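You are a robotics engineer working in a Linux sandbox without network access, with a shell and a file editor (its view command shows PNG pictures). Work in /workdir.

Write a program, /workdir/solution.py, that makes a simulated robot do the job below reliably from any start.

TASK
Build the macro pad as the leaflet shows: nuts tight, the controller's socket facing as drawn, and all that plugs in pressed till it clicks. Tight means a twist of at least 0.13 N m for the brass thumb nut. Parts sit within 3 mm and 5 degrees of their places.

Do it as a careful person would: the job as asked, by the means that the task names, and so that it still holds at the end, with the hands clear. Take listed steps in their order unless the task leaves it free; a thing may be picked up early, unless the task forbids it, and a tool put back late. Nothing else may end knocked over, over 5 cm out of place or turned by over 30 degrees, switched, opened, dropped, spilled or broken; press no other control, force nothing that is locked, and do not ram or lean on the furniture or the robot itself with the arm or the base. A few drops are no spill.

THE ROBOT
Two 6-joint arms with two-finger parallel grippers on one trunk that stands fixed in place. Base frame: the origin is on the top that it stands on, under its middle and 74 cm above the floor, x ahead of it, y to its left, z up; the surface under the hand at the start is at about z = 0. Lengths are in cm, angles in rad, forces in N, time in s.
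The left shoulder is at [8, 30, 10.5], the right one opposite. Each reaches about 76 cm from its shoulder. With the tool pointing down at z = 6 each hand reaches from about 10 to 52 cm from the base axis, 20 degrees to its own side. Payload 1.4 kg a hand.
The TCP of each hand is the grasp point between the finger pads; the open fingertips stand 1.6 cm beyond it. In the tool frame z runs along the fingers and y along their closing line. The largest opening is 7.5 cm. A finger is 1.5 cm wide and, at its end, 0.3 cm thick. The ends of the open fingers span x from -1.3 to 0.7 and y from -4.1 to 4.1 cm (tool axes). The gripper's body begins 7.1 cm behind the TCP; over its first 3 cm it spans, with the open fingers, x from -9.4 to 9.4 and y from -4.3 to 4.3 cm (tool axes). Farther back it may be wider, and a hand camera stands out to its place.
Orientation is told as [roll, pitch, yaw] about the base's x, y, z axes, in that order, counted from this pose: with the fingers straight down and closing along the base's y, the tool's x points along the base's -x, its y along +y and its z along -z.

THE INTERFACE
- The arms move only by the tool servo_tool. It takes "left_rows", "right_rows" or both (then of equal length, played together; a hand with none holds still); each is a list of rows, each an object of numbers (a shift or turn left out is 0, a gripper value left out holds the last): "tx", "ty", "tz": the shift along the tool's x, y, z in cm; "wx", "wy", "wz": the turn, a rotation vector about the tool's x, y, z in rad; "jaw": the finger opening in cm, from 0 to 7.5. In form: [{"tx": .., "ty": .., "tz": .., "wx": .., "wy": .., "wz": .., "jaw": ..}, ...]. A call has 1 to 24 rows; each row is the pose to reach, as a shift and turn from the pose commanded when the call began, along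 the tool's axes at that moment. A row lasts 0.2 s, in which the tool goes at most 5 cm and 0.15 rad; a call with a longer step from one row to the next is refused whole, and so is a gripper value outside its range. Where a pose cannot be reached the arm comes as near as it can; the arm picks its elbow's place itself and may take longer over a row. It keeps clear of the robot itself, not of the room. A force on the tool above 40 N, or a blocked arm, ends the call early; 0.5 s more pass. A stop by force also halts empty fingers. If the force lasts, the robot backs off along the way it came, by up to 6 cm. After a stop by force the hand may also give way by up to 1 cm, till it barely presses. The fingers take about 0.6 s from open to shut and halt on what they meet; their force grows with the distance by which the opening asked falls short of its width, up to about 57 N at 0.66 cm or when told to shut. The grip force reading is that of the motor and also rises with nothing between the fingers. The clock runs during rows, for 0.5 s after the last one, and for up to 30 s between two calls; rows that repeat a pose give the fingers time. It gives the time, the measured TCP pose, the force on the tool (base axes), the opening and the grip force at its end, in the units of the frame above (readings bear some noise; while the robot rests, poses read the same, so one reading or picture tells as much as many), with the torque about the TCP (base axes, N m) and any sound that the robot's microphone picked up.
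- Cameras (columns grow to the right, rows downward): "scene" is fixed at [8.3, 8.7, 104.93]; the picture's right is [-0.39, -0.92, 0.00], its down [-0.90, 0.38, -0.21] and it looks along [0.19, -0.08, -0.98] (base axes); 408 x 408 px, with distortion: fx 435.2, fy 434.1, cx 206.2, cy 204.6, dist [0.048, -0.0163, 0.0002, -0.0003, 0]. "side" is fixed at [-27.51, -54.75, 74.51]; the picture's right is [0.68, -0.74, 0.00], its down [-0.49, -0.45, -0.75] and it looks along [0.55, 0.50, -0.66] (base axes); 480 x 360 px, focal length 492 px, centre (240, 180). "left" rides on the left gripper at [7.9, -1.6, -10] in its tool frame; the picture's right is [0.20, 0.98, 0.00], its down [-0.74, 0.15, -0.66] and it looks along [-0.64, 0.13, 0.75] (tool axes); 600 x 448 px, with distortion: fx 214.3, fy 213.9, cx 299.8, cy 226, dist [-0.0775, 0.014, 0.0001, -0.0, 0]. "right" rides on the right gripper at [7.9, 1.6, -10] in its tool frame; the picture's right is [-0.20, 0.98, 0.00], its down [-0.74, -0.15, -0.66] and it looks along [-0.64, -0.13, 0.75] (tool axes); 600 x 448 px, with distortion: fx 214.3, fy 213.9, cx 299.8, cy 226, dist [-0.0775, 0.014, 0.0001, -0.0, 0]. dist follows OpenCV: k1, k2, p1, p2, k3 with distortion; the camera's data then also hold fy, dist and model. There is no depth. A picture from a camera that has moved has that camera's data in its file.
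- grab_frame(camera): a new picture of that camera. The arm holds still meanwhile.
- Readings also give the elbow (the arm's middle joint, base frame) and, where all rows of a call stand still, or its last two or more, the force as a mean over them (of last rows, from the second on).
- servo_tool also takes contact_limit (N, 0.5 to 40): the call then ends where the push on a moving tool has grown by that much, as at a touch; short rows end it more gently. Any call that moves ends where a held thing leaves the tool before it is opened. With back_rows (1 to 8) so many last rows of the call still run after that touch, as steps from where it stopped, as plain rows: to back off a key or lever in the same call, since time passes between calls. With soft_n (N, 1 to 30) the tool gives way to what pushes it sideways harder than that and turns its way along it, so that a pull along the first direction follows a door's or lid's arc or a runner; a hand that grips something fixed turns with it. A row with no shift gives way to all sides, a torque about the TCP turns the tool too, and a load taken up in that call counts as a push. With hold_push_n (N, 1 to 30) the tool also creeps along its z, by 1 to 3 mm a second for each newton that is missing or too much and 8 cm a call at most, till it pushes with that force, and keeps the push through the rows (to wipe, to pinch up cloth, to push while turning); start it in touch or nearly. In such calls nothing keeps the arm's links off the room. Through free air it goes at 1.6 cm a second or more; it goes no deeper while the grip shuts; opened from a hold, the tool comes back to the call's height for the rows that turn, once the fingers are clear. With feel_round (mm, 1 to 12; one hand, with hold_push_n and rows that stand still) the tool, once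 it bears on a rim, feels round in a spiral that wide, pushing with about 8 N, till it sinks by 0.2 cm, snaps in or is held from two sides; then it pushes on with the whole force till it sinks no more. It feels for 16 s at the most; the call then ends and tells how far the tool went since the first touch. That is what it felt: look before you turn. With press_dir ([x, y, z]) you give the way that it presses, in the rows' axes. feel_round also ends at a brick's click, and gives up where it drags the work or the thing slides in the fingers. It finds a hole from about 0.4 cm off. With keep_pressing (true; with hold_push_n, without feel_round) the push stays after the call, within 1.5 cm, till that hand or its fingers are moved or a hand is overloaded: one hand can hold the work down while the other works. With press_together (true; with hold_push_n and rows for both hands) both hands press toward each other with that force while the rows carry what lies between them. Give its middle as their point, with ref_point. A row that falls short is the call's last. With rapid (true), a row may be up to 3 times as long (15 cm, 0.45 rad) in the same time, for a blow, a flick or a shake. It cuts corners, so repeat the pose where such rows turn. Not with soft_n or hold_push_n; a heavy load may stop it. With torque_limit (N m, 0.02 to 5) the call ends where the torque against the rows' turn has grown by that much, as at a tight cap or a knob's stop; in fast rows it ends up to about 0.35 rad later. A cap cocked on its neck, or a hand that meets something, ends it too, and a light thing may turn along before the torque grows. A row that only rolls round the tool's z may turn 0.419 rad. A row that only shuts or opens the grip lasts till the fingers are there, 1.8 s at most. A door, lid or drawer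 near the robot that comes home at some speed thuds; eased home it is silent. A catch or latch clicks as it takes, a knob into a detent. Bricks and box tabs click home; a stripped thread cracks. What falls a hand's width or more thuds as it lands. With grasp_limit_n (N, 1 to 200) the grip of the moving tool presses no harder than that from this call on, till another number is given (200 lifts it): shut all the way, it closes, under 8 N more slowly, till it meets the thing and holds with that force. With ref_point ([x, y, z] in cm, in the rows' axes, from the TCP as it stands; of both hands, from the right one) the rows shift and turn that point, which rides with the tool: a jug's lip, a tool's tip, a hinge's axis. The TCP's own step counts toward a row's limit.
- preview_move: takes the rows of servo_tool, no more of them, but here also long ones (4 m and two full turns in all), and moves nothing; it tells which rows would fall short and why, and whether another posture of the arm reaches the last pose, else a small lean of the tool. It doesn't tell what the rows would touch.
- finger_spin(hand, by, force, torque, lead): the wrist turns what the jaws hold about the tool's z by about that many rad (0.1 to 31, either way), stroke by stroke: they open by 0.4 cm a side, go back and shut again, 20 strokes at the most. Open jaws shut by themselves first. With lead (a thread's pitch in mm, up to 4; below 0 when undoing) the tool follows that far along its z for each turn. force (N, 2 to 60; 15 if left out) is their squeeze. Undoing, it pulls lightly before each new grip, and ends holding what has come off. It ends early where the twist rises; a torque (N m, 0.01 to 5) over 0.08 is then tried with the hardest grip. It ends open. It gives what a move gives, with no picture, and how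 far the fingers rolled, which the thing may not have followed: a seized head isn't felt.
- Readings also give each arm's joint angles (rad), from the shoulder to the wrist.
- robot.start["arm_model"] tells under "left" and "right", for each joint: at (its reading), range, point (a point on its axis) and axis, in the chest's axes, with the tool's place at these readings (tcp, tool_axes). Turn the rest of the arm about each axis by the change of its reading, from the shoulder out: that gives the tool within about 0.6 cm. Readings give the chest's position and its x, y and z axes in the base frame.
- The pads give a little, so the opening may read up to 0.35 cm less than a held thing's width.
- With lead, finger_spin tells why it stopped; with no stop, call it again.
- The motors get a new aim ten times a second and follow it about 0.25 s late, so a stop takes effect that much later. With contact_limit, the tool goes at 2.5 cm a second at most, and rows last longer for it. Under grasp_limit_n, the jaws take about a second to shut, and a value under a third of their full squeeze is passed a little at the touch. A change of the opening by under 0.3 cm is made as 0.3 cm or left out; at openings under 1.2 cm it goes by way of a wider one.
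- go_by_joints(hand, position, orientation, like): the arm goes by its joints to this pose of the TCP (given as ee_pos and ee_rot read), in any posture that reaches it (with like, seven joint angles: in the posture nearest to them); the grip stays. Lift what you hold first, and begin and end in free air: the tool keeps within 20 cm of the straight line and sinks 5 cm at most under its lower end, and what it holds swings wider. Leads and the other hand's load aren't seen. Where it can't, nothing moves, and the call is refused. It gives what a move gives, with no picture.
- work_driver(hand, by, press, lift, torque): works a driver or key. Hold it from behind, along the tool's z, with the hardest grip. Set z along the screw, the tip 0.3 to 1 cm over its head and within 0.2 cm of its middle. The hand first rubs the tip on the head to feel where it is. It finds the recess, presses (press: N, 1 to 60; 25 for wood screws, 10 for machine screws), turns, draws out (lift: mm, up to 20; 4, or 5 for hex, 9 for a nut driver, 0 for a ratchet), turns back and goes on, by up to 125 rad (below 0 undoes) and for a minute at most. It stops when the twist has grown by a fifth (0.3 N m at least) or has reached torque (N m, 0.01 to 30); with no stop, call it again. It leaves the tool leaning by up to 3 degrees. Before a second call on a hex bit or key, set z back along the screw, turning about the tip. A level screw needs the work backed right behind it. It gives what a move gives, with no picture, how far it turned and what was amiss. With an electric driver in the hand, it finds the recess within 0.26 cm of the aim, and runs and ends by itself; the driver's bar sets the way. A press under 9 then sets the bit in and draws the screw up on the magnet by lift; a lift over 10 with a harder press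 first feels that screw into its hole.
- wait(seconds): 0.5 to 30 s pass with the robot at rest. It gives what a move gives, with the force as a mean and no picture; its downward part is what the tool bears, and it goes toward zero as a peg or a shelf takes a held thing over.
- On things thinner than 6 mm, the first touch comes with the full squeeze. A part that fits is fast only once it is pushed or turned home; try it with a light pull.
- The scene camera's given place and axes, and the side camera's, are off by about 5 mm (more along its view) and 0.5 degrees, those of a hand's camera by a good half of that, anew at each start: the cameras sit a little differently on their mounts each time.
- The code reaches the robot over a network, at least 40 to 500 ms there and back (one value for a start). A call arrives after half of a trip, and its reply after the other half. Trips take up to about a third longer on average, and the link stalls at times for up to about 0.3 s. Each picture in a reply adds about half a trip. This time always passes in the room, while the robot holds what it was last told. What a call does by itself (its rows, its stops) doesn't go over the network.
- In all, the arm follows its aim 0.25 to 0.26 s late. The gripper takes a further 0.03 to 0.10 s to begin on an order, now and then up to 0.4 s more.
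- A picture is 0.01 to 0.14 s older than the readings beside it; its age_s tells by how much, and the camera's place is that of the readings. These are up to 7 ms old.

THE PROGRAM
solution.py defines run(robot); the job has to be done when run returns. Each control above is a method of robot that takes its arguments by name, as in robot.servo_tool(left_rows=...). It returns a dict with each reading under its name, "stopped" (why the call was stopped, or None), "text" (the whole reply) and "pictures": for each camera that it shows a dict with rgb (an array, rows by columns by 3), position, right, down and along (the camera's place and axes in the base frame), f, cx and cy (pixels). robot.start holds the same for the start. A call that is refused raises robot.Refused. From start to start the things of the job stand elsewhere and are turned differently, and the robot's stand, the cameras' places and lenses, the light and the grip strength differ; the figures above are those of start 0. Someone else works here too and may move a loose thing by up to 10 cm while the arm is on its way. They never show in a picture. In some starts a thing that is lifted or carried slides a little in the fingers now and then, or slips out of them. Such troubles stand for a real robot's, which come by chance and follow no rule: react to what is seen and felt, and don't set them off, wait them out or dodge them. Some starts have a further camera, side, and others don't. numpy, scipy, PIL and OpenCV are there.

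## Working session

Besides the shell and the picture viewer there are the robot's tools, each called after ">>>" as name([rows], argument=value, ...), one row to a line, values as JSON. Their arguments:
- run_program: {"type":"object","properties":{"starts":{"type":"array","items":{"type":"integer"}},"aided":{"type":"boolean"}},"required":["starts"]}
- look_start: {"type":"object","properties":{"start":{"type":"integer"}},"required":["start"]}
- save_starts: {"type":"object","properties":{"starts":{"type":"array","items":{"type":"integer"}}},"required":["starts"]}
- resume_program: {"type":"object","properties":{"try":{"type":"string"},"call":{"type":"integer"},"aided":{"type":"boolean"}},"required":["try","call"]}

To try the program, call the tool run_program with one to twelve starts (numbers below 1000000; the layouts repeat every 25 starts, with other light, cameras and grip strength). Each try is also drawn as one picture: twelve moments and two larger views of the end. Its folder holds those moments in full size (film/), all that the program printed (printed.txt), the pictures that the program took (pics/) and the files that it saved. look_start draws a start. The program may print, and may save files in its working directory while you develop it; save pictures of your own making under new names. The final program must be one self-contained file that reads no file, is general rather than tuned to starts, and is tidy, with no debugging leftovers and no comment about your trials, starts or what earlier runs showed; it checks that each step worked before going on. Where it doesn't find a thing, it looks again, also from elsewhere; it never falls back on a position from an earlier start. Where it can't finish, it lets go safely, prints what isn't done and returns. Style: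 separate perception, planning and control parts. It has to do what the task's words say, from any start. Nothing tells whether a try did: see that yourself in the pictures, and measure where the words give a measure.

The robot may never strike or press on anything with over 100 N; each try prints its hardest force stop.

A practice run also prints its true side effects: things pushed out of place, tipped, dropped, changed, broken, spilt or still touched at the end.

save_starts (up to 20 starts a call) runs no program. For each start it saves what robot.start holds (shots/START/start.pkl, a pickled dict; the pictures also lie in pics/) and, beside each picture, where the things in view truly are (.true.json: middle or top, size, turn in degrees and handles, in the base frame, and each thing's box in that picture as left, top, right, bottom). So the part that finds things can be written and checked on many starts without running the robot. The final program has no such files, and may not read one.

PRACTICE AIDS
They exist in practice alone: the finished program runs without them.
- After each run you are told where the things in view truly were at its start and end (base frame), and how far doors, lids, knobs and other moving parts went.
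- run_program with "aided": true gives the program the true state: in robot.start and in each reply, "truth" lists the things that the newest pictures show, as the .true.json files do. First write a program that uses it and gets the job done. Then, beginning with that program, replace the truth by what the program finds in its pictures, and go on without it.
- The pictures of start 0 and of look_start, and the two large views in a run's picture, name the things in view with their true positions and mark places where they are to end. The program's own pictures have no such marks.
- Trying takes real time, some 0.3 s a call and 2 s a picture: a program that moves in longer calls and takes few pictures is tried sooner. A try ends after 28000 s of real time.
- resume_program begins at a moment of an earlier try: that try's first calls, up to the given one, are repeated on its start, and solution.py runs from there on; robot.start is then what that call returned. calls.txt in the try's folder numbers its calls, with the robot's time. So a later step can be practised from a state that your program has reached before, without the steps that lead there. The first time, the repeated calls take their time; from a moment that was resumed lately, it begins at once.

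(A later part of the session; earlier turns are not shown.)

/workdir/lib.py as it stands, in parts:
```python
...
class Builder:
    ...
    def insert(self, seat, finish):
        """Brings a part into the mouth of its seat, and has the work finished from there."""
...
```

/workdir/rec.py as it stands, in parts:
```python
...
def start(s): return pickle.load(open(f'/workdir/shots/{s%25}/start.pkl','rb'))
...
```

>>> run_program(starts=[0,6,12], aided=true)

```text
start 0: the program ran to its end; ended at 515 s after 322 calls; force stops 0; side effects: pad nut0 is still touched; picture: runs/031_start0/film.png
truly, at the start (base frame, cm): macro pad base middle [16.6, -5.4, 1.6], turned 5.0 degrees; cork sheet middle [39.6, -8.0, 1.3], turned -90.0 degrees; green circuit board middle [28.8, -26.6, 2.4], turned -23.0 degrees; white spacer middle [39.1, -31.6, 1.3], turned -87.0 degrees; macro pad switch plate middle [24.5, 13.0, 1.4], turned -87.0 degrees; orange top frame middle [39.6, 15.5, 1.4], turned -90.0 degrees; brass thumb nut middle [46.7, -38.0, 0.7], turned -114.0 degrees; brass thumb nut middle [30.6, 11.4, 0.7], turned 44.0 degrees; blue controller board middle [28.1, -15.5, 0.6], turned -151.0 degrees; small display middle [7.1, 9.0, 0.5], turned 38.0 degrees; red key switch middle [46.5, -28.1, 0.8], turned 164.0 degrees; yellow key switch middle [21.0, -17.4, 0.8], turned 162.0 degrees; green key switch middle [31.6, 3.0, 0.8], turned -57.0 degrees; blue key switch middle [33.3, -10.3, 0.8], turned -74.0 degrees; red keycap middle [17.5, 5.0, 0.6], turned 142.0 degrees; yellow keycap middle [33.3, -2.3, 0.6], turned 136.0 degrees
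truly, at the end (base frame, cm): macro pad base middle [19.7, -7.0, 1.6], turned 4.0 degrees; cork sheet middle [19.7, -7.1, 1.0], turned -176.0 degrees; green circuit board middle [19.7, -7.0, 2.2], turned 4.0 degrees; white spacer middle [19.8, -7.0, 1.4], turned 4.0 degrees; macro pad switch plate middle [19.7, -7.0, 1.6], turned 4.0 degrees; orange top frame middle [19.7, -7.0, 1.9], turned -176.0 degrees; brass thumb nut middle [11.0, -7.6, 2.7], turned 60.0 degrees; brass thumb nut middle [30.6, 11.4, 0.7], turned 44.0 degrees; blue controller board middle [28.1, -15.5, 0.6], turned -151.0 degrees; small display middle [7.1, 9.0, 0.5], turned 38.0 degrees; red key switch middle [46.5, -28.1, 0.8], turned 164.0 degrees; yellow key switch middle [21.0, -17.4, 0.8], turned 162.0 degrees; green key switch middle [31.6, 3.0, 0.8], turned -57.0 degrees; blue key switch middle [33.3, -10.3, 0.8], turned -74.0 degrees; red keycap middle [17.5, 5.0, 0.6], turned 142.0 degrees; yellow keycap middle [33.3, -2.3, 0.6], turned 136.0 degrees

start 6: the program ran to its end; ended at 391 s after 267 calls; force stops 0; side effects: none; picture: runs/031_start6/film.png
truly, at the start (base frame, cm): macro pad base middle [24.7, -17.6, 1.6], turned -93.0 degrees; cork sheet middle [39.6, -18.0, 1.3], turned -90.0 degrees; green circuit board middle [37.1, -34.0, 2.5], turned 61.0 degrees; white spacer middle [39.6, -41.5, 1.3], turned -90.0 degrees; macro pad switch plate middle [24.2, 5.5, 1.4], turned -90.0 degrees; orange top frame middle [39.6, 5.5, 1.4], turned -90.0 degrees; brass thumb nut middle [45.9, -50.6, 0.7], turned -139.0 degrees; brass thumb nut middle [33.4, -12.2, 0.7], turned -180.0 degrees; blue controller board middle [5.6, 13.1, 0.6], turned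 -7.0 degrees; small display middle [16.8, -43.3, 0.5], turned 117.0 degrees; red key switch middle [13.9, -14.3, 0.8], turned -61.0 degrees; yellow key switch middle [50.1, -45.9, 0.8], turned 56.0 degrees; green key switch middle [44.8, -30.8, 0.8], turned -23.0 degrees; blue key switch middle [28.6, -47.7, 0.8], turned -36.0 degrees; red keycap middle [8.7, -3.4, 0.6], turned 95.0 degrees; yellow keycap middle [16.0, -10.6, 0.6], turned 178.0 degrees
truly, at the end (base frame, cm): macro pad base middle [24.7, -17.6, 1.6], turned -93.0 degrees; cork sheet middle [24.6, -17.6, 1.0], turned -93.0 degrees; green circuit board middle [16.4, -27.0, 1.1], turned -93.0 degrees; white spacer middle [39.6, -41.5, 1.3], turned -90.0 degrees; macro pad switch plate middle [24.2, 5.5, 1.4], turned -90.0 degrees; orange top frame middle [39.6, 5.5, 1.4], turned -90.0 degrees; brass thumb nut middle [45.9, -50.6, 0.7], turned -139.0 degrees; brass thumb nut middle [33.4, -12.2, 0.7], turned -180.0 degrees; blue controller board middle [5.6, 13.1, 0.6], turned -7.0 degrees; small display middle [16.8, -43.3, 0.5], turned 117.0 degrees; red key switch middle [13.9, -14.3, 0.8], turned -61.0 degrees; yellow key switch middle [50.1, -45.9, 0.8], turned 56.0 degrees; green key switch middle [44.8, -30.8, 0.8], turned -23.0 degrees; blue key switch middle [28.6, -47.7, 0.8], turned -36.0 degrees; red keycap middle [8.7, -3.4, 0.6], turned 95.0 degrees; yellow keycap middle [16.0, -10.6, 0.6], turned 178.0 degrees
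gave up lay the circuit board

start 12: the program ran to its end; ended at 536 s after 341 calls; force stops 0; side effects: none; picture: runs/031_start12/film.png
truly, at the start (base frame, cm): macro pad base middle [23.3, -21.1, 1.6], turned -94.0 degrees; cork sheet middle [37.9, -17.9, 1.3], turned -94.0 degrees; green circuit board middle [20.6, -40.8, 1.1], turned -15.0 degrees; white spacer middle [39.6, -41.5, 1.3], turned -90.0 degrees; macro pad switch plate middle [25.9, 5.5, 1.4], turned -93.0 degrees; orange top frame middle [39.0, 4.8, 1.4], turned -94.0 degrees; brass thumb nut middle [33.3, -52.8, 0.7], turned -49.0 degrees; brass thumb nut middle [53.6, 3.1, 0.7], turned -166.0 degrees; blue controller board middle [31.1, -14.9, 0.6], turned -28.0 degrees; small display middle [10.3, 2.8, 0.5], turned -77.0 degrees; red key switch middle [6.6, -16.7, 0.8], turned 135.0 degrees; green key switch middle [46.6, -0.2, 0.8], turned -54.0 degrees; blue key switch middle [29.2, -50.3, 0.8], turned 29.0 degrees; red keycap middle [31.2, -23.3, 0.6], turned 169.0 degrees; yellow keycap middle [49.8, 4.0, 0.6], turned -80.0 degrees; green keycap middle [12.0, -7.8, 0.6], turned 2.0 degrees
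truly, at the end (base frame, cm): macro pad base middle [23.3, -21.0, 1.6], turned -94.0 degrees; cork sheet middle [23.2, -21.0, 1.0], turned -94.0 degrees; green circuit board middle [23.3, -21.0, 2.1], turned -94.0 degrees; white spacer middle [23.2, -21.0, 1.4], turned -94.0 degrees; macro pad switch plate middle [23.2, -20.9, 1.6], turned -94.0 degrees; orange top frame middle [23.3, -20.9, 1.9], turned -94.0 degrees; brass thumb nut middle [23.9, -12.2, 2.7], turned -6.0 degrees; brass thumb nut middle [22.6, -29.8, 3.1], turned 145.0 degrees; blue controller board middle [31.1, -14.9, 0.6], turned -28.0 degrees; small display middle [10.3, 2.8, 0.5], turned -77.0 degrees; red key switch middle [6.6, -16.7, 0.8], turned 135.0 degrees; yellow key switch middle [22.6, -49.5, 0.8], turned -178.0 degrees; green key switch middle [46.6, -0.2, 0.8], turned -54.0 degrees; blue key switch middle [29.2, -50.3, 0.8], turned 29.0 degrees; red keycap middle [31.2, -23.3, 0.6], turned 169.0 degrees; yellow keycap middle [49.8, 4.0, 0.6], turned -80.0 degrees
```

```bash
cd /workdir; cat runs/031_start12/log.txt | cut -c1-260
```

```text
   0.0 c0 ===== 0 look round (real 0 s, cpu 0)
  62.2 c34 tour 18 views
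  62.2 c34 table -55.0 19 leaflet 45.0
  62.2 c34 plates top  [39.02  4.91  1.49] y86 t0.1 n7; swit [25.84  5.58  1.5 ] y-93 t0.3 n7; circ [ 20.71 -40.87   0.15] y-15 t0.1 n11; spac [ 39.73 -41.49   1.43] y90 t0.1 n10; cork [ 37.94 -17.82   1.4 ] y86 t0.1 n6; base [ 23.34 -21.09   0.89] y86 t0.0 n1
  62.2 c34 finds yellow switch 0.99 [ 23. -50.]; red keycap 0.98 [ 31. -23.]; knob 0.98 [33. -1.]; green keycap 0.95 [12. -8.]; blue keycap 0.93 [21. -7.]; red switch 0.92 [  7. -17.]; nut 0.91 [ 33. -53.]; yellow keycap 0.90 [50.  4.]; blue switch 0.87 [ 29. 
  62.2 c34 ===== 1 set up the base (real 90 s, cpu 15)
  62.2 c34 ===== 2 lay the cork sheet (real 91 s, cpu 16)
  62.2 c34 take cork sheet [ 37.94 -17.82   1.4 ] y86 t0.1 right cost 0.2 yaw 0 at [0.   0.   0.96] pitch 0 fit=True touch=False
  80.9 c36   confirm [ 0.08  0.05 -0.   -0.29  0.09  0.16] true-bel [ 0.   -0.16 -0.  ] dy-0 tilt0 []
  89.9 c45   in hand ok 102/104 [ 0.08  0.01 -0.01 -0.34 -0.33  0.09] true-bel [-0.01 -0.05 -0.08] dy-0 tilt0
  89.9 c45   taken w5.55 gf14.2 F[-0.6, -0.1, -0.6] held [ 0.07  0.01  0.27  0.34 -0.33 -0.09] true-bel [-0.01 -0.05 -0.07] dy-0 tilt0
  92.0 c47   in hand ok 101/104 [-0.01  0.01  0.    0.56 -0.06  0.01] true-bel [-0.13 -0.08  0.01] dy-0 tilt0
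  92.0 c47   pad 44/44 good=False [-0.    0.11 -0.   -0.1 ]
  96.7 c52   in hand ok 98/104 [ 0.    0.   -0.01 -0.13 -0.04 -0.03] true-bel [-0.11 -0.15 -0.05] dy0 tilt0
  96.7 c52   thread True (0, 0) [ 0.01 -0.1   1.46  0.23 -0.01 -0.25] w5.55 gf14.3 F[-0.5, 0.7, 1.0]
 100.2 c56   laid True 135/140 [ 0.02  0.11  0.04  0.06  0.11 -0.05] true-bel [-0.12 -0.04  0.01] dy0 tilt0
 100.2 c56 ===== 3 lay the circuit board (real 130 s, cpu 18)
 100.2 c56 take circuit board [ 20.71 -40.85   0.14] y-15 t0.1 right cost 1.4 yaw 0 at [0.   0.   1.42] pitch 0 fit=True touch=True
 104.5 c58   confirm [ 0.03 -0.07  0.02  0.11  0.08 -0.31] true-bel [-0.12  0.13  0.02] dy1 tilt0 []
 116.1 c69   in hand ok 106/108 [-0.08  0.02 -0.01 -0.32 -0.06 -0.1 ] true-bel [-0.15  0.02 -0.11] dy-1 tilt1
 116.1 c69   taken w5.55 gf9.6 F[-1.0, -0.8, -0.1] held [-0.03  0.02 -0.01  0.32 -0.06  0.1 ] true-bel [-0.16  0.02 -0.11] dy-1 tilt1
 118.4 c70    ! ['stopped in row 7 (right hand): the held thing left the tool; the commanded pose is now the measured one']
 118.4 c70 TROUBLE the circuit board has slipped ['thread', 'look_past', 'travel', 'follow', 'play']
 118.4 c70    held [ 22.75 -32.49   7.33] y-46 t1.3 true-bel [ 0.35 -2.99 -6.05] dy11 tilt1 w4.29 gf0.0 F[-1.2, 0.3, -0.1]
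 120.6 c73 search circuit board 1 views: [ 23.17 -35.57   1.34] y-35 t0.5 true-bel [-0.07  0.06 -0.06] dy-0 tilt1
 120.6 c73 take circuit board [ 23.17 -35.57   1.34] y-35 t0.5 right cost 0.2 yaw 0 at [0.   0.   0.98] pitch 0 fit=True touch=False
 122.7 c75   confirm [ 0.05 -0.05  0.   -0.74 -0.1  -0.01] true-bel [-0.08  0.12 -0.06] dy-0 tilt1 []
 132.6 c85   in hand ok 101/106 [-0.07  0.02 -0.03 -0.09 -0.13  0.14] true-bel [-0.14  0.12 -0.11] dy-0 tilt1
 132.6 c85   taken w5.55 gf14.7 F[1.0, -0.1, -0.9] held [ 0.14  0.02  0.1   0.09 -0.13 -0.14] true-bel [-0.13  0.12 -0.1 ] dy-0 tilt1
 136.1 c87   in hand NO 54/107 [ 0.02 -0.01 -0.01 -0.89  0.02  0.03] true-bel [0.06 0.09 0.04] dy-1 tilt6
 136.1 c87   pad 54/55 good=True [ 0.   -0.06 -0.02 -0.02]
 140.2 c91   in hand ok 79/105 [ 0.07  0.   -0.03 -0.66  0.03 -0.11] true-bel [-0.14  0.06 -0.01] dy0 tilt0
 140.2 c91   thread True (0, 0) [ 0.02  0.04  1.14  0.75 -0.11  0.12] w5.55 gf13.8 F[-0.4, 0.1, 0.3]
 143.4 c95   laid True 131/136 [ 0.03  0.02  0.02  0.16 -0.    0.12] true-bel [-0.06  0.04  0.05] dy0 tilt0
 143.4 c95 ===== 4 lay the spacer (real 176 s, cpu 19)
 143.4 c95 take spacer [ 39.72 -41.49   1.43] y90 t0.2 right cost 0.2 yaw 0 at [0.   0.   0.96] pitch 0 fit=True touch=False
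 150.7 c98   confirm [-0.09  0.07  0.01 -0.19 -0.2  -0.04] true-bel [-0.05  0.07 -0.03] dy0 tilt0 []
 160.7 c108   in hand ok 172/196 [-0.07  0.02 -0.04 -0.25  0.03 -0.13] true-bel [ 0.01  0.01 -0.1 ] dy-0 tilt0
 160.7 c108   taken w5.55 gf11.6 F[0.7, -0.1, -1.8] held [0.03 0.02 0.16 0.25 0.03 0.13] true-bel [ 0.    0.01 -0.1 ] dy-0 tilt0
 163.3 c110   in hand ok 169/196 [ 0.01  0.   -0.01  0.06  0.03 -0.02] true-bel [-0.05 -0.02 -0.09] dy-0 tilt0
 163.3 c110   pad 46/48 good=False [-0.01  0.06 -0.02  0.03]
 167.2 c114   in hand ok 180/196 [-0.   -0.01  0.01 -0.08 -0.22  0.05] true-bel [-0.08 -0.03 -0.05] dy0 tilt0
 167.2 c114   thread True (0, 0) [-0.06 -0.1   1.1   0.   -0.2  -0.14] w5.55 gf11.7 F[0.8, -1.3, 0.5]
 170.5 c118   laid True 219/227 [-0.16  0.02  0.06  0.34 -0.13 -0.17] true-bel [-0.05 -0.1  -0.03] dy0 tilt0
 170.5 c118 ===== 5 lay the switch plate (real 212 s, cpu 20)
 170.5 c118 take switch plate [25.83  5.58  1.5 ] y-93 t0.4 right cost 0.0 yaw 180 at [0.   0.   0.91] pitch 0 fit=True touch=False
 173.9 c120   confirm [ 0.02 -0.06 -0.02  0.14  0.11  0.01] true-bel [ 0.13 -0.06  0.07] dy-0 tilt0 []
 183.1 c129   in hand ok 180/213 [-0.09  0.02 -0.06  0.2  -0.33 -0.04] true-bel [ 0.09 -0.03 -0.02] dy-0 tilt0
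 183.1 c129   taken w5.59 gf16.5 F[0.0, -2.5, -1.8] held [-0.03 -0.02  0.15  0.2   0.33  0.04] true-bel [ 0.09 -0.04 -0.04] dy-0 tilt0
 186.2 c131   in hand ok 158/213 [ 0.   -0.   -0.   -0.08  0.02  0.03] true-bel [-0.05  0.06 -0.03] dy-1 tilt0
 186.2 c131   pad 106/117 good=True [-0.   -0.   -0.01 -0.  ]
 190.2 c135   in hand ok 174/213 [ 0.    0.   -0.01 -0.23  0.03  0.  ] true-bel [-0.06 -0.06  0.01] dy0 tilt0
 190.2 c135   thread True (0, 0) [-0.02 -0.05  0.79 -0.21 -0.01 -0.21] w5.59 gf17.4 F[-0.1, 0.1, 0.2]
 193.3 c139   laid True 237/242 [ 0.05 -0.08  0.03 -0.23 -0.   -0.17] true-bel [-0.11 -0.03  0.01] dy0 tilt0
 193.3 c139 ===== 6 lay the top frame (real 249 s, cpu 21)
 193.3 c139 take top frame [38.99  4.87  1.49] y86 t0.1 right cost 0.8 yaw 0 at [-0.21  0.    0.89] pitch 11 fit=True touch=False
 196.7 c141   confirm [ 0.02  0.07  0.05 -0.25 -0.03 -0.09] true-bel [ 0.08 -0.1   0.01] dy-0 tilt0 []
 206.1 c150   in hand ok 181/197 [ 0.03  0.02  0.01 -0.91  0.53  0.13] true-bel [ 0.02 -0.01 -0.05] dy0 tilt0
 206.1 c150   taken w5.51 gf12.7 F[-1.8, -2.6, -2.0] held [-0.19  0.02 -0.14  0.92  0.53  0.06] true-bel [ 0.02 -0.01 -0.04] dy0 tilt0
 208.9 c152   in hand ok 178/196 [-0.   -0.    0.01  0.13 -0.11 -0.06] true-bel [-0.01 -0.05 -0.05] dy0 tilt0
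 208.9 c152   pad 138/145 good=True [-0.01 -0.   -0.01 -0.  ]
 212.8 c156   in hand ok 177/197 [ 0.01 -0.   -0.02 -0.11 -0.67 -0.01] true-bel [ 0.03 -0.03 -0.11] dy-1 tilt1
 212.8 c156   thread True (0, 0) [-0.08  0.11  0.71 -0.07 -0.69  0.02] w5.51 gf12.7 F[-0.7, -1.0, -0.6]
 216.1 c160   laid True 207/215 [-0.07  0.05  0.07  0.29  0.08  0.06] true-bel [-0.08 -0.1   0.01] dy0 tilt0
 216.1 c160 ===== 7 look for the small parts (real 289 s, cpu 22)
 283.7 c194 tour 16 views
 283.7 c194 table -55.0 19 leaflet 45.0
 283.7 c194 plates top  [ 23.32 -21.03   2.06] y86 t0.2 n9;
 283.7 c194 finds green switch 1.00 [47. -0.]; green keycap 0.97 [12. -8.]; knob 0.96 [33. -1.]; yellow switch 0.95 [ 23. -50.]; nut 0.95 [ 33. -53.]; red switch 0.94 [  7. -17.]; red keycap 0.93 [ 31. -23.]; yellow keycap 0.91 [50.  4.]; blue switch 0.89 [ 29
 283.7 c194 ===== 8 start the first nut (real 376 s, cpu 30)
 283.7 c194 take nut [ 33.35 -52.93   0.  ] y-11 t0.0 right cost 0.8 yaw 60 at [0.   0.   1.96] pitch 0 fit=True touch=False
 291.7 c196   confirm [0.09 0.26 0.   0.   0.   0.  ] true-bel [-0.19 -0.11  0.05] dy0 tilt0 [np.float64(0.9), np.float64(0.82)]
 299.3 c204   in hand ok 17/17 [ 0.12  0.02 -0.01  0.03 -0.26  0.12] true-bel [ 0.03 -0.04 -0.  ] dy-0 tilt0
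 299.3 c204   taken w1.66 gf56.1 F[-2.2, 1.0, -1.1] held [-0.1  -0.14  0.14  0.21 -0.16 -0.12] true-bel [ 0.02 -0.04 -0.01] dy-0 tilt0
 303.4 c206   in hand ok 16/17 [-0.   -0.04 -0.   -0.02 -0.1  -0.09] true-bel [-0.02 -0.1   0.05] dy-0 tilt1
 303.4 c206   pad 135/138 good=True [-0.01  0.02  0.01  0.02]
 306.8 c210   in hand NO 9/17 [-0.03  0.06 -0.    0.03 -0.01 -0.07] true-bel [ 0.01 -0.1   0.09] dy0 tilt1
 306.8 c210   pad 119/122 good=True [-0.01  0.01 -0.01 -0.02]
 306.8 c210   rim [-0.01  0.35  1.15] held moved [ 0.02 -0.04 -0.03] w1.66 gf56.5 F[-0.8, 0.4, 4.4] true-bel [ 0.01 -0.08  0.06] dy0 tilt1 yaw -138
 309.1 c211   seek True 1 [-0.02 -0.07  0.75]
 315.3 c213   twirl False None -2.90 [ 0.28 -0.28 -0.03] w1.66 gf55.8 F[2.7, -3.0, 4.4] Tz 0.06 [(3.1, -139.0)]
 318.2 c215 ===== 9 tighten the first nut (real 454 s, cpu 30)
 323.8 c217   pad 119/140 good=True [-0.    0.01  0.    0.1 ]
 331.0 c220   twirl False 0.08 -2.89 [ 0.18 -0.22 -0.09] w1.7 gf21.9 F[0.2, -0.5, 0.4] Tz 0.03 [(3.1, 57.0)]
 340.1 c225   twirl False 0.08 -2.89 [ 0.15 -0.23  0.07] w1.66 gf21.5 F[1.9, 1.6, 0.4] Tz 0.05 [(3.1, -110.0)]
 348.0 c228   twirl False 0.08 -2.87 [-0.08 -0.06 -0.01] w1.7 gf21.9 F[-1.3, 0.1, -0.5] Tz 0.01 [(3.0, 88.0)]
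 356.2 c232   twirl False 0.08 -2.89 [-0.01 -0.11 -0.03] w1.66 gf21.4 F[0.9, 0.5, -0.5] Tz 0.04 [(3.0, -79.0)]
 364.1 c236   twirl False 0.08 -2.89 [-0.02 -0.07 -0.02] w1.7 gf22.0 F[-0.2, -0.1, -1.3] Tz 0.05 [(3.0, 117.0)]
 373.3 c241   twirl False 0.08 -2.89 [ 0.05 -0.11 -0.06] w1.66 gf21.9 F[2.4, 1.6, -0.4] Tz 0.02 [(2.9, -50.0)]
 378.3 c245   pad 127/139 good=True [-0.12 -0.04  0.02  0.33]
 386.8 c251   twirl False 0.08 -2.89 [ 0.09 -0.2  -0.03] w1.7 gf21.6 F[1.2, -0.7, 0.0] Tz 0.04 [(2.9, 146.0)]
 396.0 c256   twirl False 0.08 -2.90 [ 0.16 -0.26  0.08] w1.66 gf21.8 F[-1.5, -0.9, 0.0] Tz -0.01 [(2.8, -21.0)]
 404.1 c260   twirl False 0.08 -2.88 [ 0.24 -0.28 -0.05] w1.7 gf22.0 F[1.0, 0.8, 2.3] Tz 0.02 [(2.8, 176.0)]
 411.4 c263   twirl False 0.08 -2.87 [ 0.11 -0.17 -0.02] w1.66 gf21.5 F[3.0, -0.6, 1.5] Tz 0.05 [(2.8, 10.0)]
 421.1 c268   twirl False 0.08 -2.89 [ 0.24 -0.24 -0.03] w1.7 gf21.3 F[1.7, 0.4, 2.6] Tz 0.02 [(2.7, -153.0)]
 431.5 c273   twirl False 0.08 -2.88 [ 0.13 -0.21  0.07] w1.66 gf21.9 F[0.4, 0.0, 0.3] Tz 0.06 [(2.7, 41.0)]
 436.6 c277   pad 127/138 good=True [-0.05 -0.01 -0.    0.1 ]
 441.4 c280    ! ['stopped in row 5 (right hand): the torque grew by the amount asked; the commanded pose is now the measured one']
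 441.4 c280   twirl True 0.08 -0.45 [-0.09  0.07  0.02] w1.66 gf20.8 F[1.5, 0.9, 0.7] Tz -0.08 [(2.7, 27.0)]
 451.8 c285    ! ['stopped in row 12 (right hand): the torque grew by the amount asked; the commanded pose is now the measured one']
 451.8 c285   twirl True 0.21 -0.51 [ 0.06 -0.06  0.01] w1.66 gf56.6 F[0.0, 0.3, 0.0] Tz 0.02 [(2.7, -2.0)]
 456.3 c289    ! ['stopped in row 3 (right hand): the torque grew by the amount asked; the commanded pose is now the measured one']
 456.3 c289   twirl True 0.21 -0.06 [-0.   -0.03  0.01] w1.66 gf56.3 F[-0.6, -0.4, -0.2] Tz 0.08 [(2.7, -6.0)]
 458.1 c291 ===== 10 start the second nut (real 802 s, cpu 32)
 458.1 c291 take nut [53.5   3.22  0.  ] y3 t0.0 left cost 1.7 yaw 0 at [-0.61  0.    1.96] pitch 23 fit=False touch=False
 469.1 c294   confirm [ 0.28 -0.35  0.    0.    0.   -0.  ] true-bel [-0.2   0.21  0.05] dy0 tilt0 [np.float64(0.95)]
 473.0 c298 TROUBLE the hand does not get to the nut ['start_nut', 'insert', 'fetch', 'put_aside', 'take']
 475.1 c301 take nut [53.8   2.89  0.  ] y-5 t0.0 left cost 1.8 yaw -30 at [-0.53  0.3   1.96] pitch 23 fit=False touch=False
 477.5 c303   confirm [0.36 0.01 0.   0.   0.   0.  ] true-bel [-0.56  0.23  0.05] dy0 tilt0 [np.float64(0.97)]
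 485.7 c312   in hand NO 10/17 [ 0.05  0.08 -0.03  0.04 -0.77 -0.04] true-bel [-0.55  0.45  0.27] dy-0 tilt1
 485.7 c312   taken w1.63 gf56.2 F[-2.9, 0.8, -1.0] held [-0.09  0.05 -0.16  0.    0.    0.  ] true-bel [-0.55  0.45  0.27] dy-0 tilt1
 485.7 c312 put nut [32.  9.  0.] y-5 t0.0
 494.3 c318   put [31.97  8.99  0.  ] y-4 t0.0 true-bel [-0.07  0.21  0.05] dy-0 tilt0
 494.3 c318 take nut [31.97  8.99  0.  ] y-4 t0.0 right cost 0.4 yaw -30 at [0.   0.   1.96] pitch 0 fit=True touch=False
 503.5 c321   confirm [-0.09  0.18  0.    0.    0.   -0.  ] true-bel [0.   0.02 0.05] dy-0 tilt0 [np.float64(0.94)]
 511.4 c329   in hand ok 16/16 [-0.16  0.02 -0.01  0.04 -0.21  0.04] true-bel [-0.18  0.05 -0.06] dy-0 tilt0
 511.4 c329   taken w1.63 gf56.2 F[1.5, 0.5, 0.9] held [ 0.08 -0.02  0.09 -0.14 -0.16 -0.04] true-bel [-0.18  0.04 -0.05] dy-0 tilt0
 516.0 c331   in hand ok 14/16 [-0.01 -0.01 -0.01 -0.05 -0.13  0.14] true-bel [-0.06  0.01  0.03] dy-0 tilt0
 516.0 c331   pad 84/99 good=True [-0.01  0.01 -0.01 -0.01]
 519.4 c335   in hand ok 14/16 [ 0.01  0.03 -0.01 -0.02 -0.22  0.24] true-bel [-0.03 -0.03 -0.04] dy0 tilt0
 519.4 c335   pad 63/81 good=True [-0.04 -0.03 -0.01  0.15]
 519.4 c335   rim [0.04 0.26 1.15] held moved [-0.01  0.03 -0.01] w1.63 gf55.8 F[-0.6, 0.6, 5.3] true-bel [-0.02 -0.03 -0.04] dy0 tilt0 yaw 178
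 521.7 c336   seek True 1 [-0.02 -0.05  0.82]
 528.0 c338   twirl False None -2.88 [ 0.01 -0.02 -0.06] w1.63 gf56.1 F[-0.3, -0.4, 3.0] Tz 0.05 [(3.1, 145.0)]
 530.6 c340 ===== 11 tighten the second nut (real 900 s, cpu 34)
 536.4 c341 ENOUGH
 536.4 c341 end real 904 s
```

```bash
cd /workdir; cat runs/031_start6/log.txt | cut -c1-230 | head -90
```

```text
   0.0 c0 ===== 0 look round (real 0 s, cpu 0)
  62.9 c29    ! ['the right forearm leant on something, up to 16 N', 'stopped in row 13 (right hand): the arm was blocked; the commanded pose is now the measured one']
  62.9 c29 TROUBLE stopped in row 13 (right hand): the arm was blocked; the commanded pose is now the measured one ['attempt', 'survey', 'tour', 'follow', 'play']
 129.4 c63 tour 18 views
 129.4 c63 table -55.0 20 leaflet 48.0
 129.4 c63 plates top  [39.53  5.65  1.5 ] y90 t0.1 n9; swit [24.08  5.65  1.51] y-90 t0.3 n9; circ [ 37.01 -33.95   1.54] y60 t0.1 n9; spac [ 39.5  -41.47   1.41] y90 t0.1 n6; cork [ 39.57 -17.92   1.39] y89 t0.1 n5; base [ 24.59
 129.4 c63 finds knob 0.99 [32. -6.]; red switch 0.99 [ 14. -14.]; green switch 0.98 [ 45. -31.]; yellow keycap 0.95 [ 16. -10.]; nut 0.95 [ 46. -51.]; red keycap 0.93 [ 9. -3.]; blue keycap 0.93 [17.  5.]; nut 0.92 [ 33. -12.]; g
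 129.4 c63 ===== 1 set up the base (real 154 s, cpu 16)
 129.4 c63 ===== 2 lay the cork sheet (real 156 s, cpu 17)
 129.4 c63 take circuit board [ 37.01 -33.95   1.54] y60 t0.1 right cost 0.8 yaw 0 at [5.4  0.   1.73] pitch 0 fit=True touch=False
 148.4 c65   confirm [ 0.    0.02 -0.01 -0.29 -0.08 -0.05] true-bel [ 0.11 -0.07  0.05] dy1 tilt0 []
 156.5 c72   in hand NO 62/67 [ 0.06 -0.    0.01  0.24  0.17 -0.29] true-bel [ 0.2  -0.12 -0.09] dy1 tilt0
 156.5 c72   taken w1.08 gf54.5 F[-0.8, 0.3, -0.3] held [ 0.07  0.   -0.01  0.    0.    0.  ] true-bel [ 0.16 -0.12 -0.09] dy1 tilt0
 156.5 c72 put circuit board [ 16.   -30.     0.16] y90 t0.0
 159.7 c73    ! ['stopped in row 9 (right hand): the held thing left the tool; the commanded pose is now the measured one']
 159.7 c73 TROUBLE the circuit board has slipped ['put_aside', 'put_down', 'travel', 'follow', 'play']
 159.7 c73    held [ 15.99 -29.99   4.06] y90 t0.3 true-bel [-0.08 -0.21 -3.88] dy1 tilt0 w0.0 gf41.6 F[0.3, 0.5, 0.6]
 162.2 c76 take cork sheet [ 39.58 -17.92   1.38] y89 t0.1 right cost 0.2 yaw 0 at [0.   0.   0.96] pitch 0 fit=True touch=False
 165.8 c78   confirm [-0.09  0.02 -0.05 -0.2   0.   -0.14] true-bel [0.04 0.01 0.06] dy1 tilt0 []
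 172.5 c83   in hand ok 94/100 [-0.14  0.01 -0.09 -0.13 -0.19 -0.16] true-bel [ 0.13 -0.17 -0.03] dy-0 tilt0
 172.5 c83   taken w5.54 gf14.9 F[-0.2, 0.4, 0.1] held [ 0.14  0.01  0.25  0.13 -0.19  0.16] true-bel [ 0.12 -0.17 -0.02] dy-0 tilt0
 174.7 c85   in hand ok 89/99 [-0.    0.    0.02  0.54 -0.07 -0.02] true-bel [ 0.08 -0.14  0.02] dy0 tilt1
 174.7 c85   pad 47/47 good=False [-0.    0.07 -0.    0.04]
 179.1 c89   in hand ok 95/100 [ 0.    0.01 -0.01 -0.05 -0.15 -0.05] true-bel [ 0.02 -0.19  0.01] dy-0 tilt0
 179.1 c89   thread True (0, 0) [-0.04 -0.03  1.4  -0.04 -0.22  0.03] w5.54 gf14.9 F[-0.1, -0.5, -0.9]
 183.2 c93   laid True 138/144 [-0.16  0.05  0.02 -0.04  0.05 -0.27] true-bel [-0.02 -0.23  0.01] dy-0 tilt0
 183.2 c93 ===== 3 lay the circuit board (real 214 s, cpu 19)
 183.2 c93 search circuit board 1 views: [ 15.78 -29.91   0.01] y92 t5.0 true-bel [ 0.05 -0.33  0.18] dy-1 tilt0
 183.2 c93 take circuit board [ 15.78 -29.91   0.01] y92 t5.0 right cost 0.8 yaw 0 at [5.4  0.   1.73] pitch 0 fit=True touch=False
 186.0 c95   confirm [-0.01  0.07  0.18 -2.31 -1.15 -1.38] true-bel [ 0.15 -0.3  -0.02] dy0 tilt0 []
 194.9 c103   in hand NO 60/66 [ 0.23  0.03  0.05  0.71 -1.44  0.31] true-bel [ 0.05 -0.19 -0.17] dy-1 tilt0
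 194.9 c103   taken w1.08 gf55.5 F[0.4, 0.6, 0.0] held [-0.08  0.   -0.09  0.    0.    0.  ] true-bel [ 0.06 -0.19 -0.17] dy-1 tilt0
 203.9 c106   in hand NO 65/66 [ 0.15  0.01  0.08  0.43 -1.72  0.15] true-bel [ 0.02  0.01 -0.14] dy-0 tilt3
 203.9 c106   pad 88/91 good=True [ 0.08  0.08 -0.01 -0.1 ]
 208.3 c110   in hand NO 66/66 [ 0.06 -0.01 -0.08  0.36 -0.07 -0.12] true-bel [-0.    0.06  0.  ] dy-0 tilt1
 208.3 c110   thread False (0, 0) [ 0.17  0.09  1.23  0.3  -0.07 -0.11] w1.08 gf54.9 F[-1.0, -0.6, 0.0]
 210.5 c112   in hand NO 65/66 [ 0.11  0.07 -0.28  0.77  1.18  0.33] true-bel [ 0.05 -0.1   0.12] dy0 tilt1
 210.5 c112   pad 53/55 good=True [-0.02  0.   -0.02 -0.01]
 215.1 c116   in hand NO 66/66 [ 0.06 -0.   -0.05  0.29 -0.05 -0.01] true-bel [0.1  0.01 0.13] dy0 tilt1
 215.1 c116   thread False (0, 0) [-0.07 -0.1   2.   -0.02  0.2   0.18] w1.08 gf54.6 F[-1.3, -0.5, 11.1]
 217.1 c118   in hand NO 66/66 [ 0.1   0.06 -0.19  0.63  0.47  0.28] true-bel [0.05 0.04 0.02] dy-0 tilt1
 217.1 c118   pad 54/56 good=True [ 0.06  0.03 -0.01  0.07]
 221.5 c122   in hand NO 66/66 [ 0.11 -0.01 -0.04  0.46 -0.35 -0.04] true-bel [0.02 0.08 0.04] dy-0 tilt0
 221.5 c122   thread False (0.12, 0) [0.28 0.09 1.28 0.37 0.1  0.  ] w1.08 gf55.6 F[1.6, -0.3, 0.6]
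 223.7 c124   in hand NO 55/64 [ 0.33  0.1  -0.27  1.5  -0.15  0.03] true-bel [ 0.06 -0.06  0.07] dy-0 tilt1
 223.7 c124   pad 53/56 good=True [ 0.    0.01 -0.02  0.12]
 229.1 c129   in hand NO 66/66 [ 0.1  -0.   -0.03  0.42 -0.34 -0.02] true-bel [0.04 0.04 0.12] dy0 tilt0
 229.1 c129   thread False (-0.12, 0) [-0.16 -0.04  2.01  0.6   0.32  0.3 ] w1.08 gf54.9 F[0.3, -0.7, 8.5]
 231.1 c131   in hand NO 56/64 [ 0.05  0.09 -0.26  0.48 -0.26  0.01] true-bel [ 0.02 -0.01  0.01] dy-0 tilt1
 231.1 c131   pad 53/56 good=True [ 0.06  0.05 -0.01 -0.1 ]
 237.3 c137   in hand NO 66/66 [ 0.08 -0.01 -0.06  0.39 -0.2  -0.01] true-bel [ 0.07 -0.03  0.11] dy-0 tilt0
 237.3 c137   thread False (0, 0.12) [-0.05  0.32  2.02  0.37  0.22  0.04] w1.08 gf54.8 F[0.5, -0.5, 7.6]
 239.3 c139   in hand NO 63/66 [ 0.11  0.   -0.06  0.5  -0.2   0.03] true-bel [ 0.08 -0.01  0.11] dy-0 tilt1
 239.3 c139   pad 53/56 good=True [ 0.02  0.01 -0.01 -0.08]
 243.8 c143   in hand NO 65/66 [ 0.09 -0.01 -0.05  0.41 -0.08 -0.04] true-bel [0.08 0.03 0.14] dy-0 tilt1
 243.8 c143   thread False (0, -0.12) [ 0.03 -0.19  1.99 -0.01  0.09 -0.22] w1.08 gf54.6 F[-2.1, -0.8, 8.5]
 243.8 c143 TROUBLE the circuit board does not go over the posts ['_run_module_as_main', '_run_code', '<module>', 'attempt', 'lay']
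 243.8 c143    held [ 24.43 -17.43   3.24] y-93 t0.1 true-bel [0.07 0.03 0.14] dy-0 tilt1 w1.08 gf54.6 F[-2.1, -0.8, 8.5]
 243.8 c143 put circuit board [ 16.   -30.     0.16] y-93 t0.0
 253.0 c149   put [ 16.07 -30.06   0.16] y-93 t0.0 true-bel [0.03 0.16 0.02] dy0 tilt0
 253.0 c149 take circuit board [ 16.07 -30.06   0.16] y-93 t0.0 right cost 0.8 yaw 0 at [5.4  0.   1.73] pitch 0 fit=True touch=False
 254.9 c151   confirm [-0.11 -0.02 -0.01  0.04  0.21 -0.14] true-bel [0.04 0.06 0.03] dy0 tilt0 []
 262.8 c158   in hand NO 66/66 [ 0.02 -0.03  0.03  0.06 -0.15 -0.3 ] true-bel [ 0.12 -0.05 -0.03] dy0 tilt0
 262.8 c158   taken w1.08 gf54.6 F[-0.1, -0.3, -2.1] held [-0.01  0.    0.05  0.    0.    0.  ] true-bel [ 0.12 -0.06 -0.03] dy0 tilt0
 265.6 c160   in hand NO 64/66 [ 0.17  0.07 -0.17  0.88  0.39 -0.01] true-bel [ 0.1  -0.12 -0.07] dy-0 tilt0
 265.6 c160   pad 53/56 good=True [-0.   -0.   -0.01  0.1 ]
 271.9 c166   in hand NO 66/66 [ 0.03 -0.01  0.01  0.1  -0.24 -0.17] true-bel [-0.03 -0.04  0.  ] dy-0 tilt0
 271.9 c166   thread False (0, 0) [ 0.05  0.02  1.53  0.31  0.02 -0.07] w1.08 gf55.2 F[0.2, 0.1, 1.1]
 273.9 c168   in hand NO 66/66 [-0.01 -0.01 -0.01 -0.03  0.09 -0.07] true-bel [ 0.02 -0.06 -0.06] dy0 tilt0
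 273.9 c168   pad 53/55 good=True [ 0.03  0.07 -0.01 -0.21]
 278.2 c172   in hand NO 66/66 [-0.01 -0.02  0.01 -0.05 -0.19 -0.11] true-bel [ 0.06 -0.1  -0.02] dy-0 tilt0
 278.2 c172   thread False (0, 0) [-0.02  0.01  1.25 -0.13 -0.06 -0.33] w1.08 gf55.3 F[0.3, -1.0, 0.8]
 280.3 c174   in hand NO 66/66 [-0.03 -0.   -0.01 -0.1   0.17 -0.01] true-bel [ 0.08 -0.08 -0.01] dy-0 tilt0
 280.3 c174   pad 53/55 good=True [-0.01 -0.01 -0.01  0.03]
 285.5 c179   in hand NO 66/66 [ 0.03 -0.01  0.01  0.08 -0.25 -0.09] true-bel [-0.02 -0.08 -0.07] dy-0 tilt0
 285.5 c179   thread False (0.12, 0) [ 0.1   0.11  1.4  -0.21 -0.02 -0.05] w1.08 gf55.4 F[0.6, 0.3, -0.7]
 287.7 c181   in hand NO 64/66 [-0.05  0.04 -0.11 -0.03  0.88  0.4 ] true-bel [ 0.05 -0.16  0.03] dy0 tilt0
 287.7 c181   pad 52/55 good=True [-0.01 -0.   -0.01  0.1 ]
 292.2 c185   in hand NO 66/66 [ 0.01 -0.01  0.01  0.   -0.21 -0.05] true-bel [ 0.05 -0.04 -0.04] dy1 tilt0
 292.2 c185   thread False (-0.12, 0) [-0.15 -0.07  2.07  0.09  0.03 -0.07] w1.08 gf55.0 F[0.0, -0.4, 11.1]
 294.2 c187   in hand NO 63/66 [ 0.19  0.11 -0.22  0.94  0.5   0.24] true-bel [ 0.05 -0.06 -0.05] dy-1 tilt1
 294.2 c187   pad 52/55 good=True [ 0.03 -0.   -0.01  0.21]
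 298.6 c191   in hand NO 66/66 [-0.01 -0.   -0.   -0.05 -0.05  0.03] true-bel [ 0.   -0.03 -0.08] dy0 tilt1
 298.6 c191   thread False (0, 0.12) [ 0.05  0.07  1.31 -0.5  -0.07  0.16] w1.08 gf54.7 F[-0.1, -1.2, 0.8]
 300.9 c193   in hand NO 66/66 [-0.05  0.01 -0.03 -0.15  0.29  0.09] true-bel [ 0.06 -0.12  0.01] dy-0 tilt0
 300.9 c193   pad 53/55 good=True [ 0.    0.02 -0.01 -0.  ]
 306.4 c198   in hand NO 66/66 [ 0.05  0.    0.01  0.18 -0.15  0.01] true-bel [-0.01 -0.06 -0.05] dy-0 tilt0
 306.4 c198   thread False (0, -0.12) [ 0.02 -0.    1.38  0.08  0.02 -0.08] w1.08 gf55.5 F[0.1, -0.4, 0.1]
 306.4 c198 TROUBLE the circuit board does not go over the posts ['_run_module_as_main', '_run_code', '<module>', 'attempt', 'lay']
 306.4 c198    held [ 24.61 -17.44   2.63] y-93 t0.1 true-bel [-0.01 -0.06 -0.05] dy-0 tilt0 w1.08 gf55.5 F[0.1, -0.4, 0.1]
```

```bash
cd /workdir; cat runs/031_start0/log.txt | cut -c1-230 | sed -n 1,75p; cat > solution.py <<'EOF'
import sys; sys.path.insert(0,'/workdir')
from lib import *
import pickle
def run(robot):
    print(robot.start['text'][:900]); pickle.dump(dict(robot.start),open('s.pkl','wb'))
    for c in ('right','left','side','scene'): robot.grab_frame(camera=c)
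EOF
```

```text
   0.0 c0 ===== 0 look round (real 0 s, cpu 0)
  60.1 c33 tour 18 views
  60.1 c33 table -45.0 30 leaflet 50.0
  60.1 c33 plates top  [39.76 15.58  1.5 ] y90 t0.2 n6; swit [24.57 13.08  1.51] y-87 t0.2 n9; circ [ 28.93 -26.64   1.42] y-23 t0.7 n11; spac [ 39.15 -31.64   1.4 ] y93 t0.1 n11; cork [39.75 -8.    1.38] y90 t0.2 n7; base [16.71 
  60.1 c33 finds red keycap 0.99 [18.  5.]; green switch 0.97 [32.  3.]; red switch 0.95 [ 47. -28.]; yellow keycap 0.95 [33. -2.]; knob 0.94 [ 15. -13.]; blue keycap 0.94 [33. 16.]; yellow switch 0.94 [ 21. -17.]; green keycap 0.
  60.1 c33 ===== 1 set up the base (real 89 s, cpu 16)
  60.1 c33 take base [16.71 -5.35  0.88] y5 t0.0 right cost 0.1 yaw 0 at [0.   0.   0.69] pitch 0 fit=True touch=True
  81.5 c35   confirm [-0.01  0.01  0.01 -0.18  0.37  0.21] true-bel [-0.1  -0.06 -0.  ] dy0 tilt0 []
  92.2 c44   in hand ok 90/91 [ 0.04 -0.   -0.03 -0.3  -0.42 -0.04] true-bel [ 0.1   0.02 -0.16] dy-0 tilt1
  92.2 c44   taken w5.58 gf57.0 F[1.1, 1.8, -5.9] held [-0.1  -0.   -0.05  0.3  -0.42  0.04] true-bel [ 0.05 -0.02 -0.13] dy-0 tilt1
  92.2 c44 put base [20.   -7.    0.89] y5 t0.0
 100.6 c50   put [20.05 -7.13  0.89] y5 t0.0 true-bel [-0.05 -0.07  0.  ] dy0 tilt0
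 100.6 c51 ===== 2 lay the cork sheet (real 129 s, cpu 21)
 100.6 c51 take cork sheet [39.77 -7.99  1.38] y90 t0.1 right cost 0.2 yaw 0 at [0.   0.   0.96] pitch 0 fit=True touch=False
 106.4 c53   confirm [-0.09  0.   -0.01  0.08 -0.01 -0.11] true-bel [-0.16  0.08  0.03] dy0 tilt0 []
 117.3 c63   in hand ok 104/109 [-0.11  0.   -0.03  0.31 -0.08 -0.13] true-bel [-0.07  0.12 -0.  ] dy0 tilt0
 117.3 c63   taken w5.55 gf16.6 F[1.7, 0.7, -0.3] held [ 0.13  0.    0.04 -0.31 -0.08  0.13] true-bel [-0.07  0.1  -0.02] dy0 tilt0
 121.0 c65   in hand ok 106/111 [-0.01 -0.01  0.   -0.23  0.06  0.03] true-bel [-0.17 -0.06  0.03] dy1 tilt0
 121.0 c65   pad 47/47 good=False [ 0.    0.03 -0.01 -0.21]
 125.6 c69   in hand ok 107/111 [ 0.01 -0.    0.    0.07  0.16 -0.01] true-bel [-0.04 -0.15  0.08] dy0 tilt0
 125.6 c69   thread False (0, 0) [ 0.09  0.18  2.14  0.09 -0.11 -0.01] w5.55 gf16.2 F[1.9, -0.6, 7.1]
 127.7 c71   in hand ok 105/110 [ 0.   -0.01  0.01 -0.03 -0.02 -0.01] true-bel [-0.14 -0.03  0.08] dy1 tilt1
 127.7 c71   pad 46/46 good=False [ 0.    0.01 -0.01 -0.12]
 132.3 c75   in hand ok 111/111 [-0.    0.   -0.02 -0.03 -0.03  0.  ] true-bel [-0.22 -0.03  0.07] dy0 tilt0
 132.3 c75   thread False (0, 0) [ 0.05 -0.02  2.24  0.03 -0.13 -0.1 ] w5.55 gf16.4 F[-0.2, 0.5, 8.5]
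 134.4 c77   in hand ok 108/111 [ 0.    0.   -0.   -0.05  0.05  0.02] true-bel [-0.17 -0.05 -0.01] dy0 tilt1
 134.4 c77   pad 45/45 good=False [ 0.    0.   -0.01  0.05]
 139.2 c81   in hand ok 105/111 [ 0.01 -0.    0.    0.18  0.06 -0.02] true-bel [-0.1  -0.1   0.02] dy0 tilt0
 139.2 c81   thread True (0.12, 0) [ 0.14  0.04  1.29  0.1  -0.12  0.02] w5.55 gf16.3 F[1.0, 1.6, 0.8]
 143.1 c85   laid True 141/146 [ 0.09 -0.04  0.02 -0.17 -0.05 -0.09] true-bel [ 0.04 -0.05  0.02] dy0 tilt0
 143.1 c85 ===== 3 lay the circuit board (real 183 s, cpu 22)
 143.1 c85 take circuit board [ 28.96 -26.59   1.42] y-23 t0.8 right cost 0.0 yaw 0 at [0.   0.   0.98] pitch 0 fit=True touch=False
 146.3 c87   confirm [ 0.04 -0.06  0.03  0.03  0.14 -0.28] true-bel [-0.16  0.06  0.04] dy0 tilt1 []
 156.3 c96   in hand ok 104/106 [-0.   -0.   -0.04 -0.46  0.11 -0.03] true-bel [-0.11 -0.05 -0.08] dy0 tilt0
 156.3 c96   taken w5.55 gf12.2 F[-0.3, -0.6, -0.5] held [-0.03 -0.    0.08  0.46  0.11  0.03] true-bel [-0.11 -0.05 -0.08] dy0 tilt0
 158.9 c98   in hand ok 104/106 [-0.    0.    0.   -0.11  0.01 -0.02] true-bel [-0.05 -0.1  -0.01] dy0 tilt1
 158.9 c98   pad 52/54 good=True [-0.   -0.   -0.02 -0.  ]
 164.1 c103   in hand ok 99/107 [ 0.02 -0.01  0.02  0.01 -0.28 -0.09] true-bel [ 0.   -0.08  0.03] dy0 tilt0
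 164.1 c103   thread True (0, 0) [-0.   -0.01  1.2  -0.01 -0.28 -0.01] w5.55 gf12.3 F[0.0, -0.6, -0.2]
 168.1 c107   laid True 136/144 [-0.04 -0.05  0.04 -0.18  0.17 -0.05] true-bel [-0.1  -0.09  0.05] dy0 tilt0
 168.1 c107 ===== 4 lay the spacer (real 214 s, cpu 23)
 168.1 c107 take spacer [ 39.18 -31.61   1.4 ] y93 t0.1 right cost 0.3 yaw 180 at [0.   0.   0.96] pitch 0 fit=True touch=False
 172.6 c109   confirm [-0.02 -0.01  0.    0.39  0.11 -0.16] true-bel [-0.09  0.03 -0.  ] dy-0 tilt0 []
 182.9 c118   in hand ok 166/198 [ 0.06  0.   -0.07 -0.34 -0.16 -0.08] true-bel [-0.08  0.   -0.13] dy1 tilt0
 182.9 c118   taken w5.55 gf10.5 F[-0.8, 0.0, -0.5] held [ 0.01 -0.    0.21 -0.34  0.16  0.08] true-bel [-0.08  0.   -0.13] dy1 tilt0
 186.9 c120   in hand ok 189/198 [-0.    0.    0.01  0.06  0.06  0.03] true-bel [-0.05 -0.14  0.02] dy-0 tilt0
 186.9 c120   pad 40/56 good=False [ 0.02  0.07 -0.02  0.14]
 193.4 c126   in hand ok 191/199 [-0.   -0.   -0.   -0.2   0.18 -0.01] true-bel [-0.08 -0.    0.04] dy0 tilt1
 193.4 c126   thread False (0, 0) [-0.22 -0.22  1.92 -0.58  0.15  0.02] w5.55 gf10.2 F[0.1, 0.3, 8.5]
 195.6 c128   in hand ok 193/198 [ 0.    0.   -0.01  0.    0.04  0.01] true-bel [-0.15 -0.02 -0.02] dy0 tilt1
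 195.6 c128   pad 44/52 good=False [-0.06 -0.04 -0.03 -0.12]
 200.0 c132   in hand ok 189/199 [ 0.   -0.    0.01  0.03 -0.05 -0.01] true-bel [-0.09 -0.11  0.04] dy0 tilt0
 200.0 c132   thread True (0, 0) [-0.01 -0.03  1.01 -0.15  0.14 -0.06] w5.55 gf10.6 F[-0.2, -0.4, 0.8]
 203.8 c136   laid True 221/235 [-0.08  0.04  0.04  0.44 -0.06  0.05] true-bel [ 0.07 -0.02 -0.02] dy0 tilt0
 203.8 c136 ===== 5 lay the switch plate (real 271 s, cpu 24)
 203.8 c136 take switch plate [24.6  13.02  1.49] y-87 t0.1 left cost 0.0 yaw 0 at [0.   0.   0.91] pitch 0 fit=True touch=False
 212.2 c139   confirm [ 0.15 -0.02  0.    0.24 -0.09 -0.12] true-bel [-0.09  0.13  0.06] dy0 tilt0 []
 222.2 c148   in hand ok 216/217 [-0.02 -0.01  0.01 -0.11 -0.5  -0.12] true-bel [-0.08  0.08  0.04] dy0 tilt0
 222.2 c148   taken w5.58 gf15.8 F[-0.5, 0.3, -2.0] held [ 0.13 -0.01  0.13  0.11 -0.5   0.12] true-bel [-0.1   0.13  0.05] dy-0 tilt0
 226.2 c150   in hand ok 189/215 [ 0.01  0.    0.01 -0.22  0.02 -0.03] true-bel [-0.08  0.15  0.04] dy1 tilt0
 226.2 c150   pad 124/125 good=True [-0.   -0.01 -0.03  0.02]
 232.6 c156   in hand ok 208/217 [-0.01  0.   -0.02  0.53 -0.62 -0.03] true-bel [-0.13  0.16 -0.03] dy0 tilt0
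 232.6 c156   thread True (0, 0) [-0.03 -0.    1.23 -0.59 -0.63  0.07] w5.58 gf15.7 F[1.6, -0.6, 0.3]
 236.3 c160   laid True 238/250 [-0.02  0.1  -0.06  0.11 -0.16  0.17] true-bel [-0.15  0.16  0.03] dy0 tilt0
 236.3 c160 ===== 6 lay the top frame (real 324 s, cpu 26)
 236.3 c160 take top frame [39.72 15.4   1.51] y90 t0.2 left cost 0.4 yaw 180 at [0.   0.   0.91] pitch 0 fit=True touch=False
 241.1 c162   confirm [0.08 0.04 0.   0.25 0.03 0.07] true-bel [-0.08  0.02  0.04] dy-0 tilt0 []
 250.3 c170   in hand ok 165/200 [-0.17  0.01  0.    0.44 -0.06  0.38] true-bel [-0.04  0.09 -0.01] dy0 tilt0
 250.3 c170   taken w5.55 gf14.3 F[0.5, -1.2, -1.6] held [-0.2  -0.01  0.1   0.44  0.06 -0.38] true-bel [-0.04  0.08 -0.01] dy0 tilt0
 254.2 c172   in hand ok 190/200 [-0.   -0.01 -0.01 -0.7   0.06 -0.04] true-bel [-0.13 -0.02  0.1 ] dy-0 tilt2
 254.2 c172   pad 146/149 good=True [-0.02  0.08 -0.13 -0.02]
 260.7 c178   in hand ok 182/197 [ 0.01  0.01  0.01  0.45 -0.01  0.04] true-bel [-0.07  0.1   0.01] dy0 tilt1
 260.7 c178   thread True (0, 0) [-0.08 -0.06  1.01  0.02 -0.05 -0.09] w5.55 gf13.9 F[1.0, -1.7, 0.5]
 264.4 c182   laid True 214/233 [-0.02  0.14  0.09 -1.19  0.23 -0.14] true-bel [-0.12  0.    0.13] dy0 tilt0
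 264.4 c182 ===== 7 look for the small parts (real 371 s, cpu 27)
```

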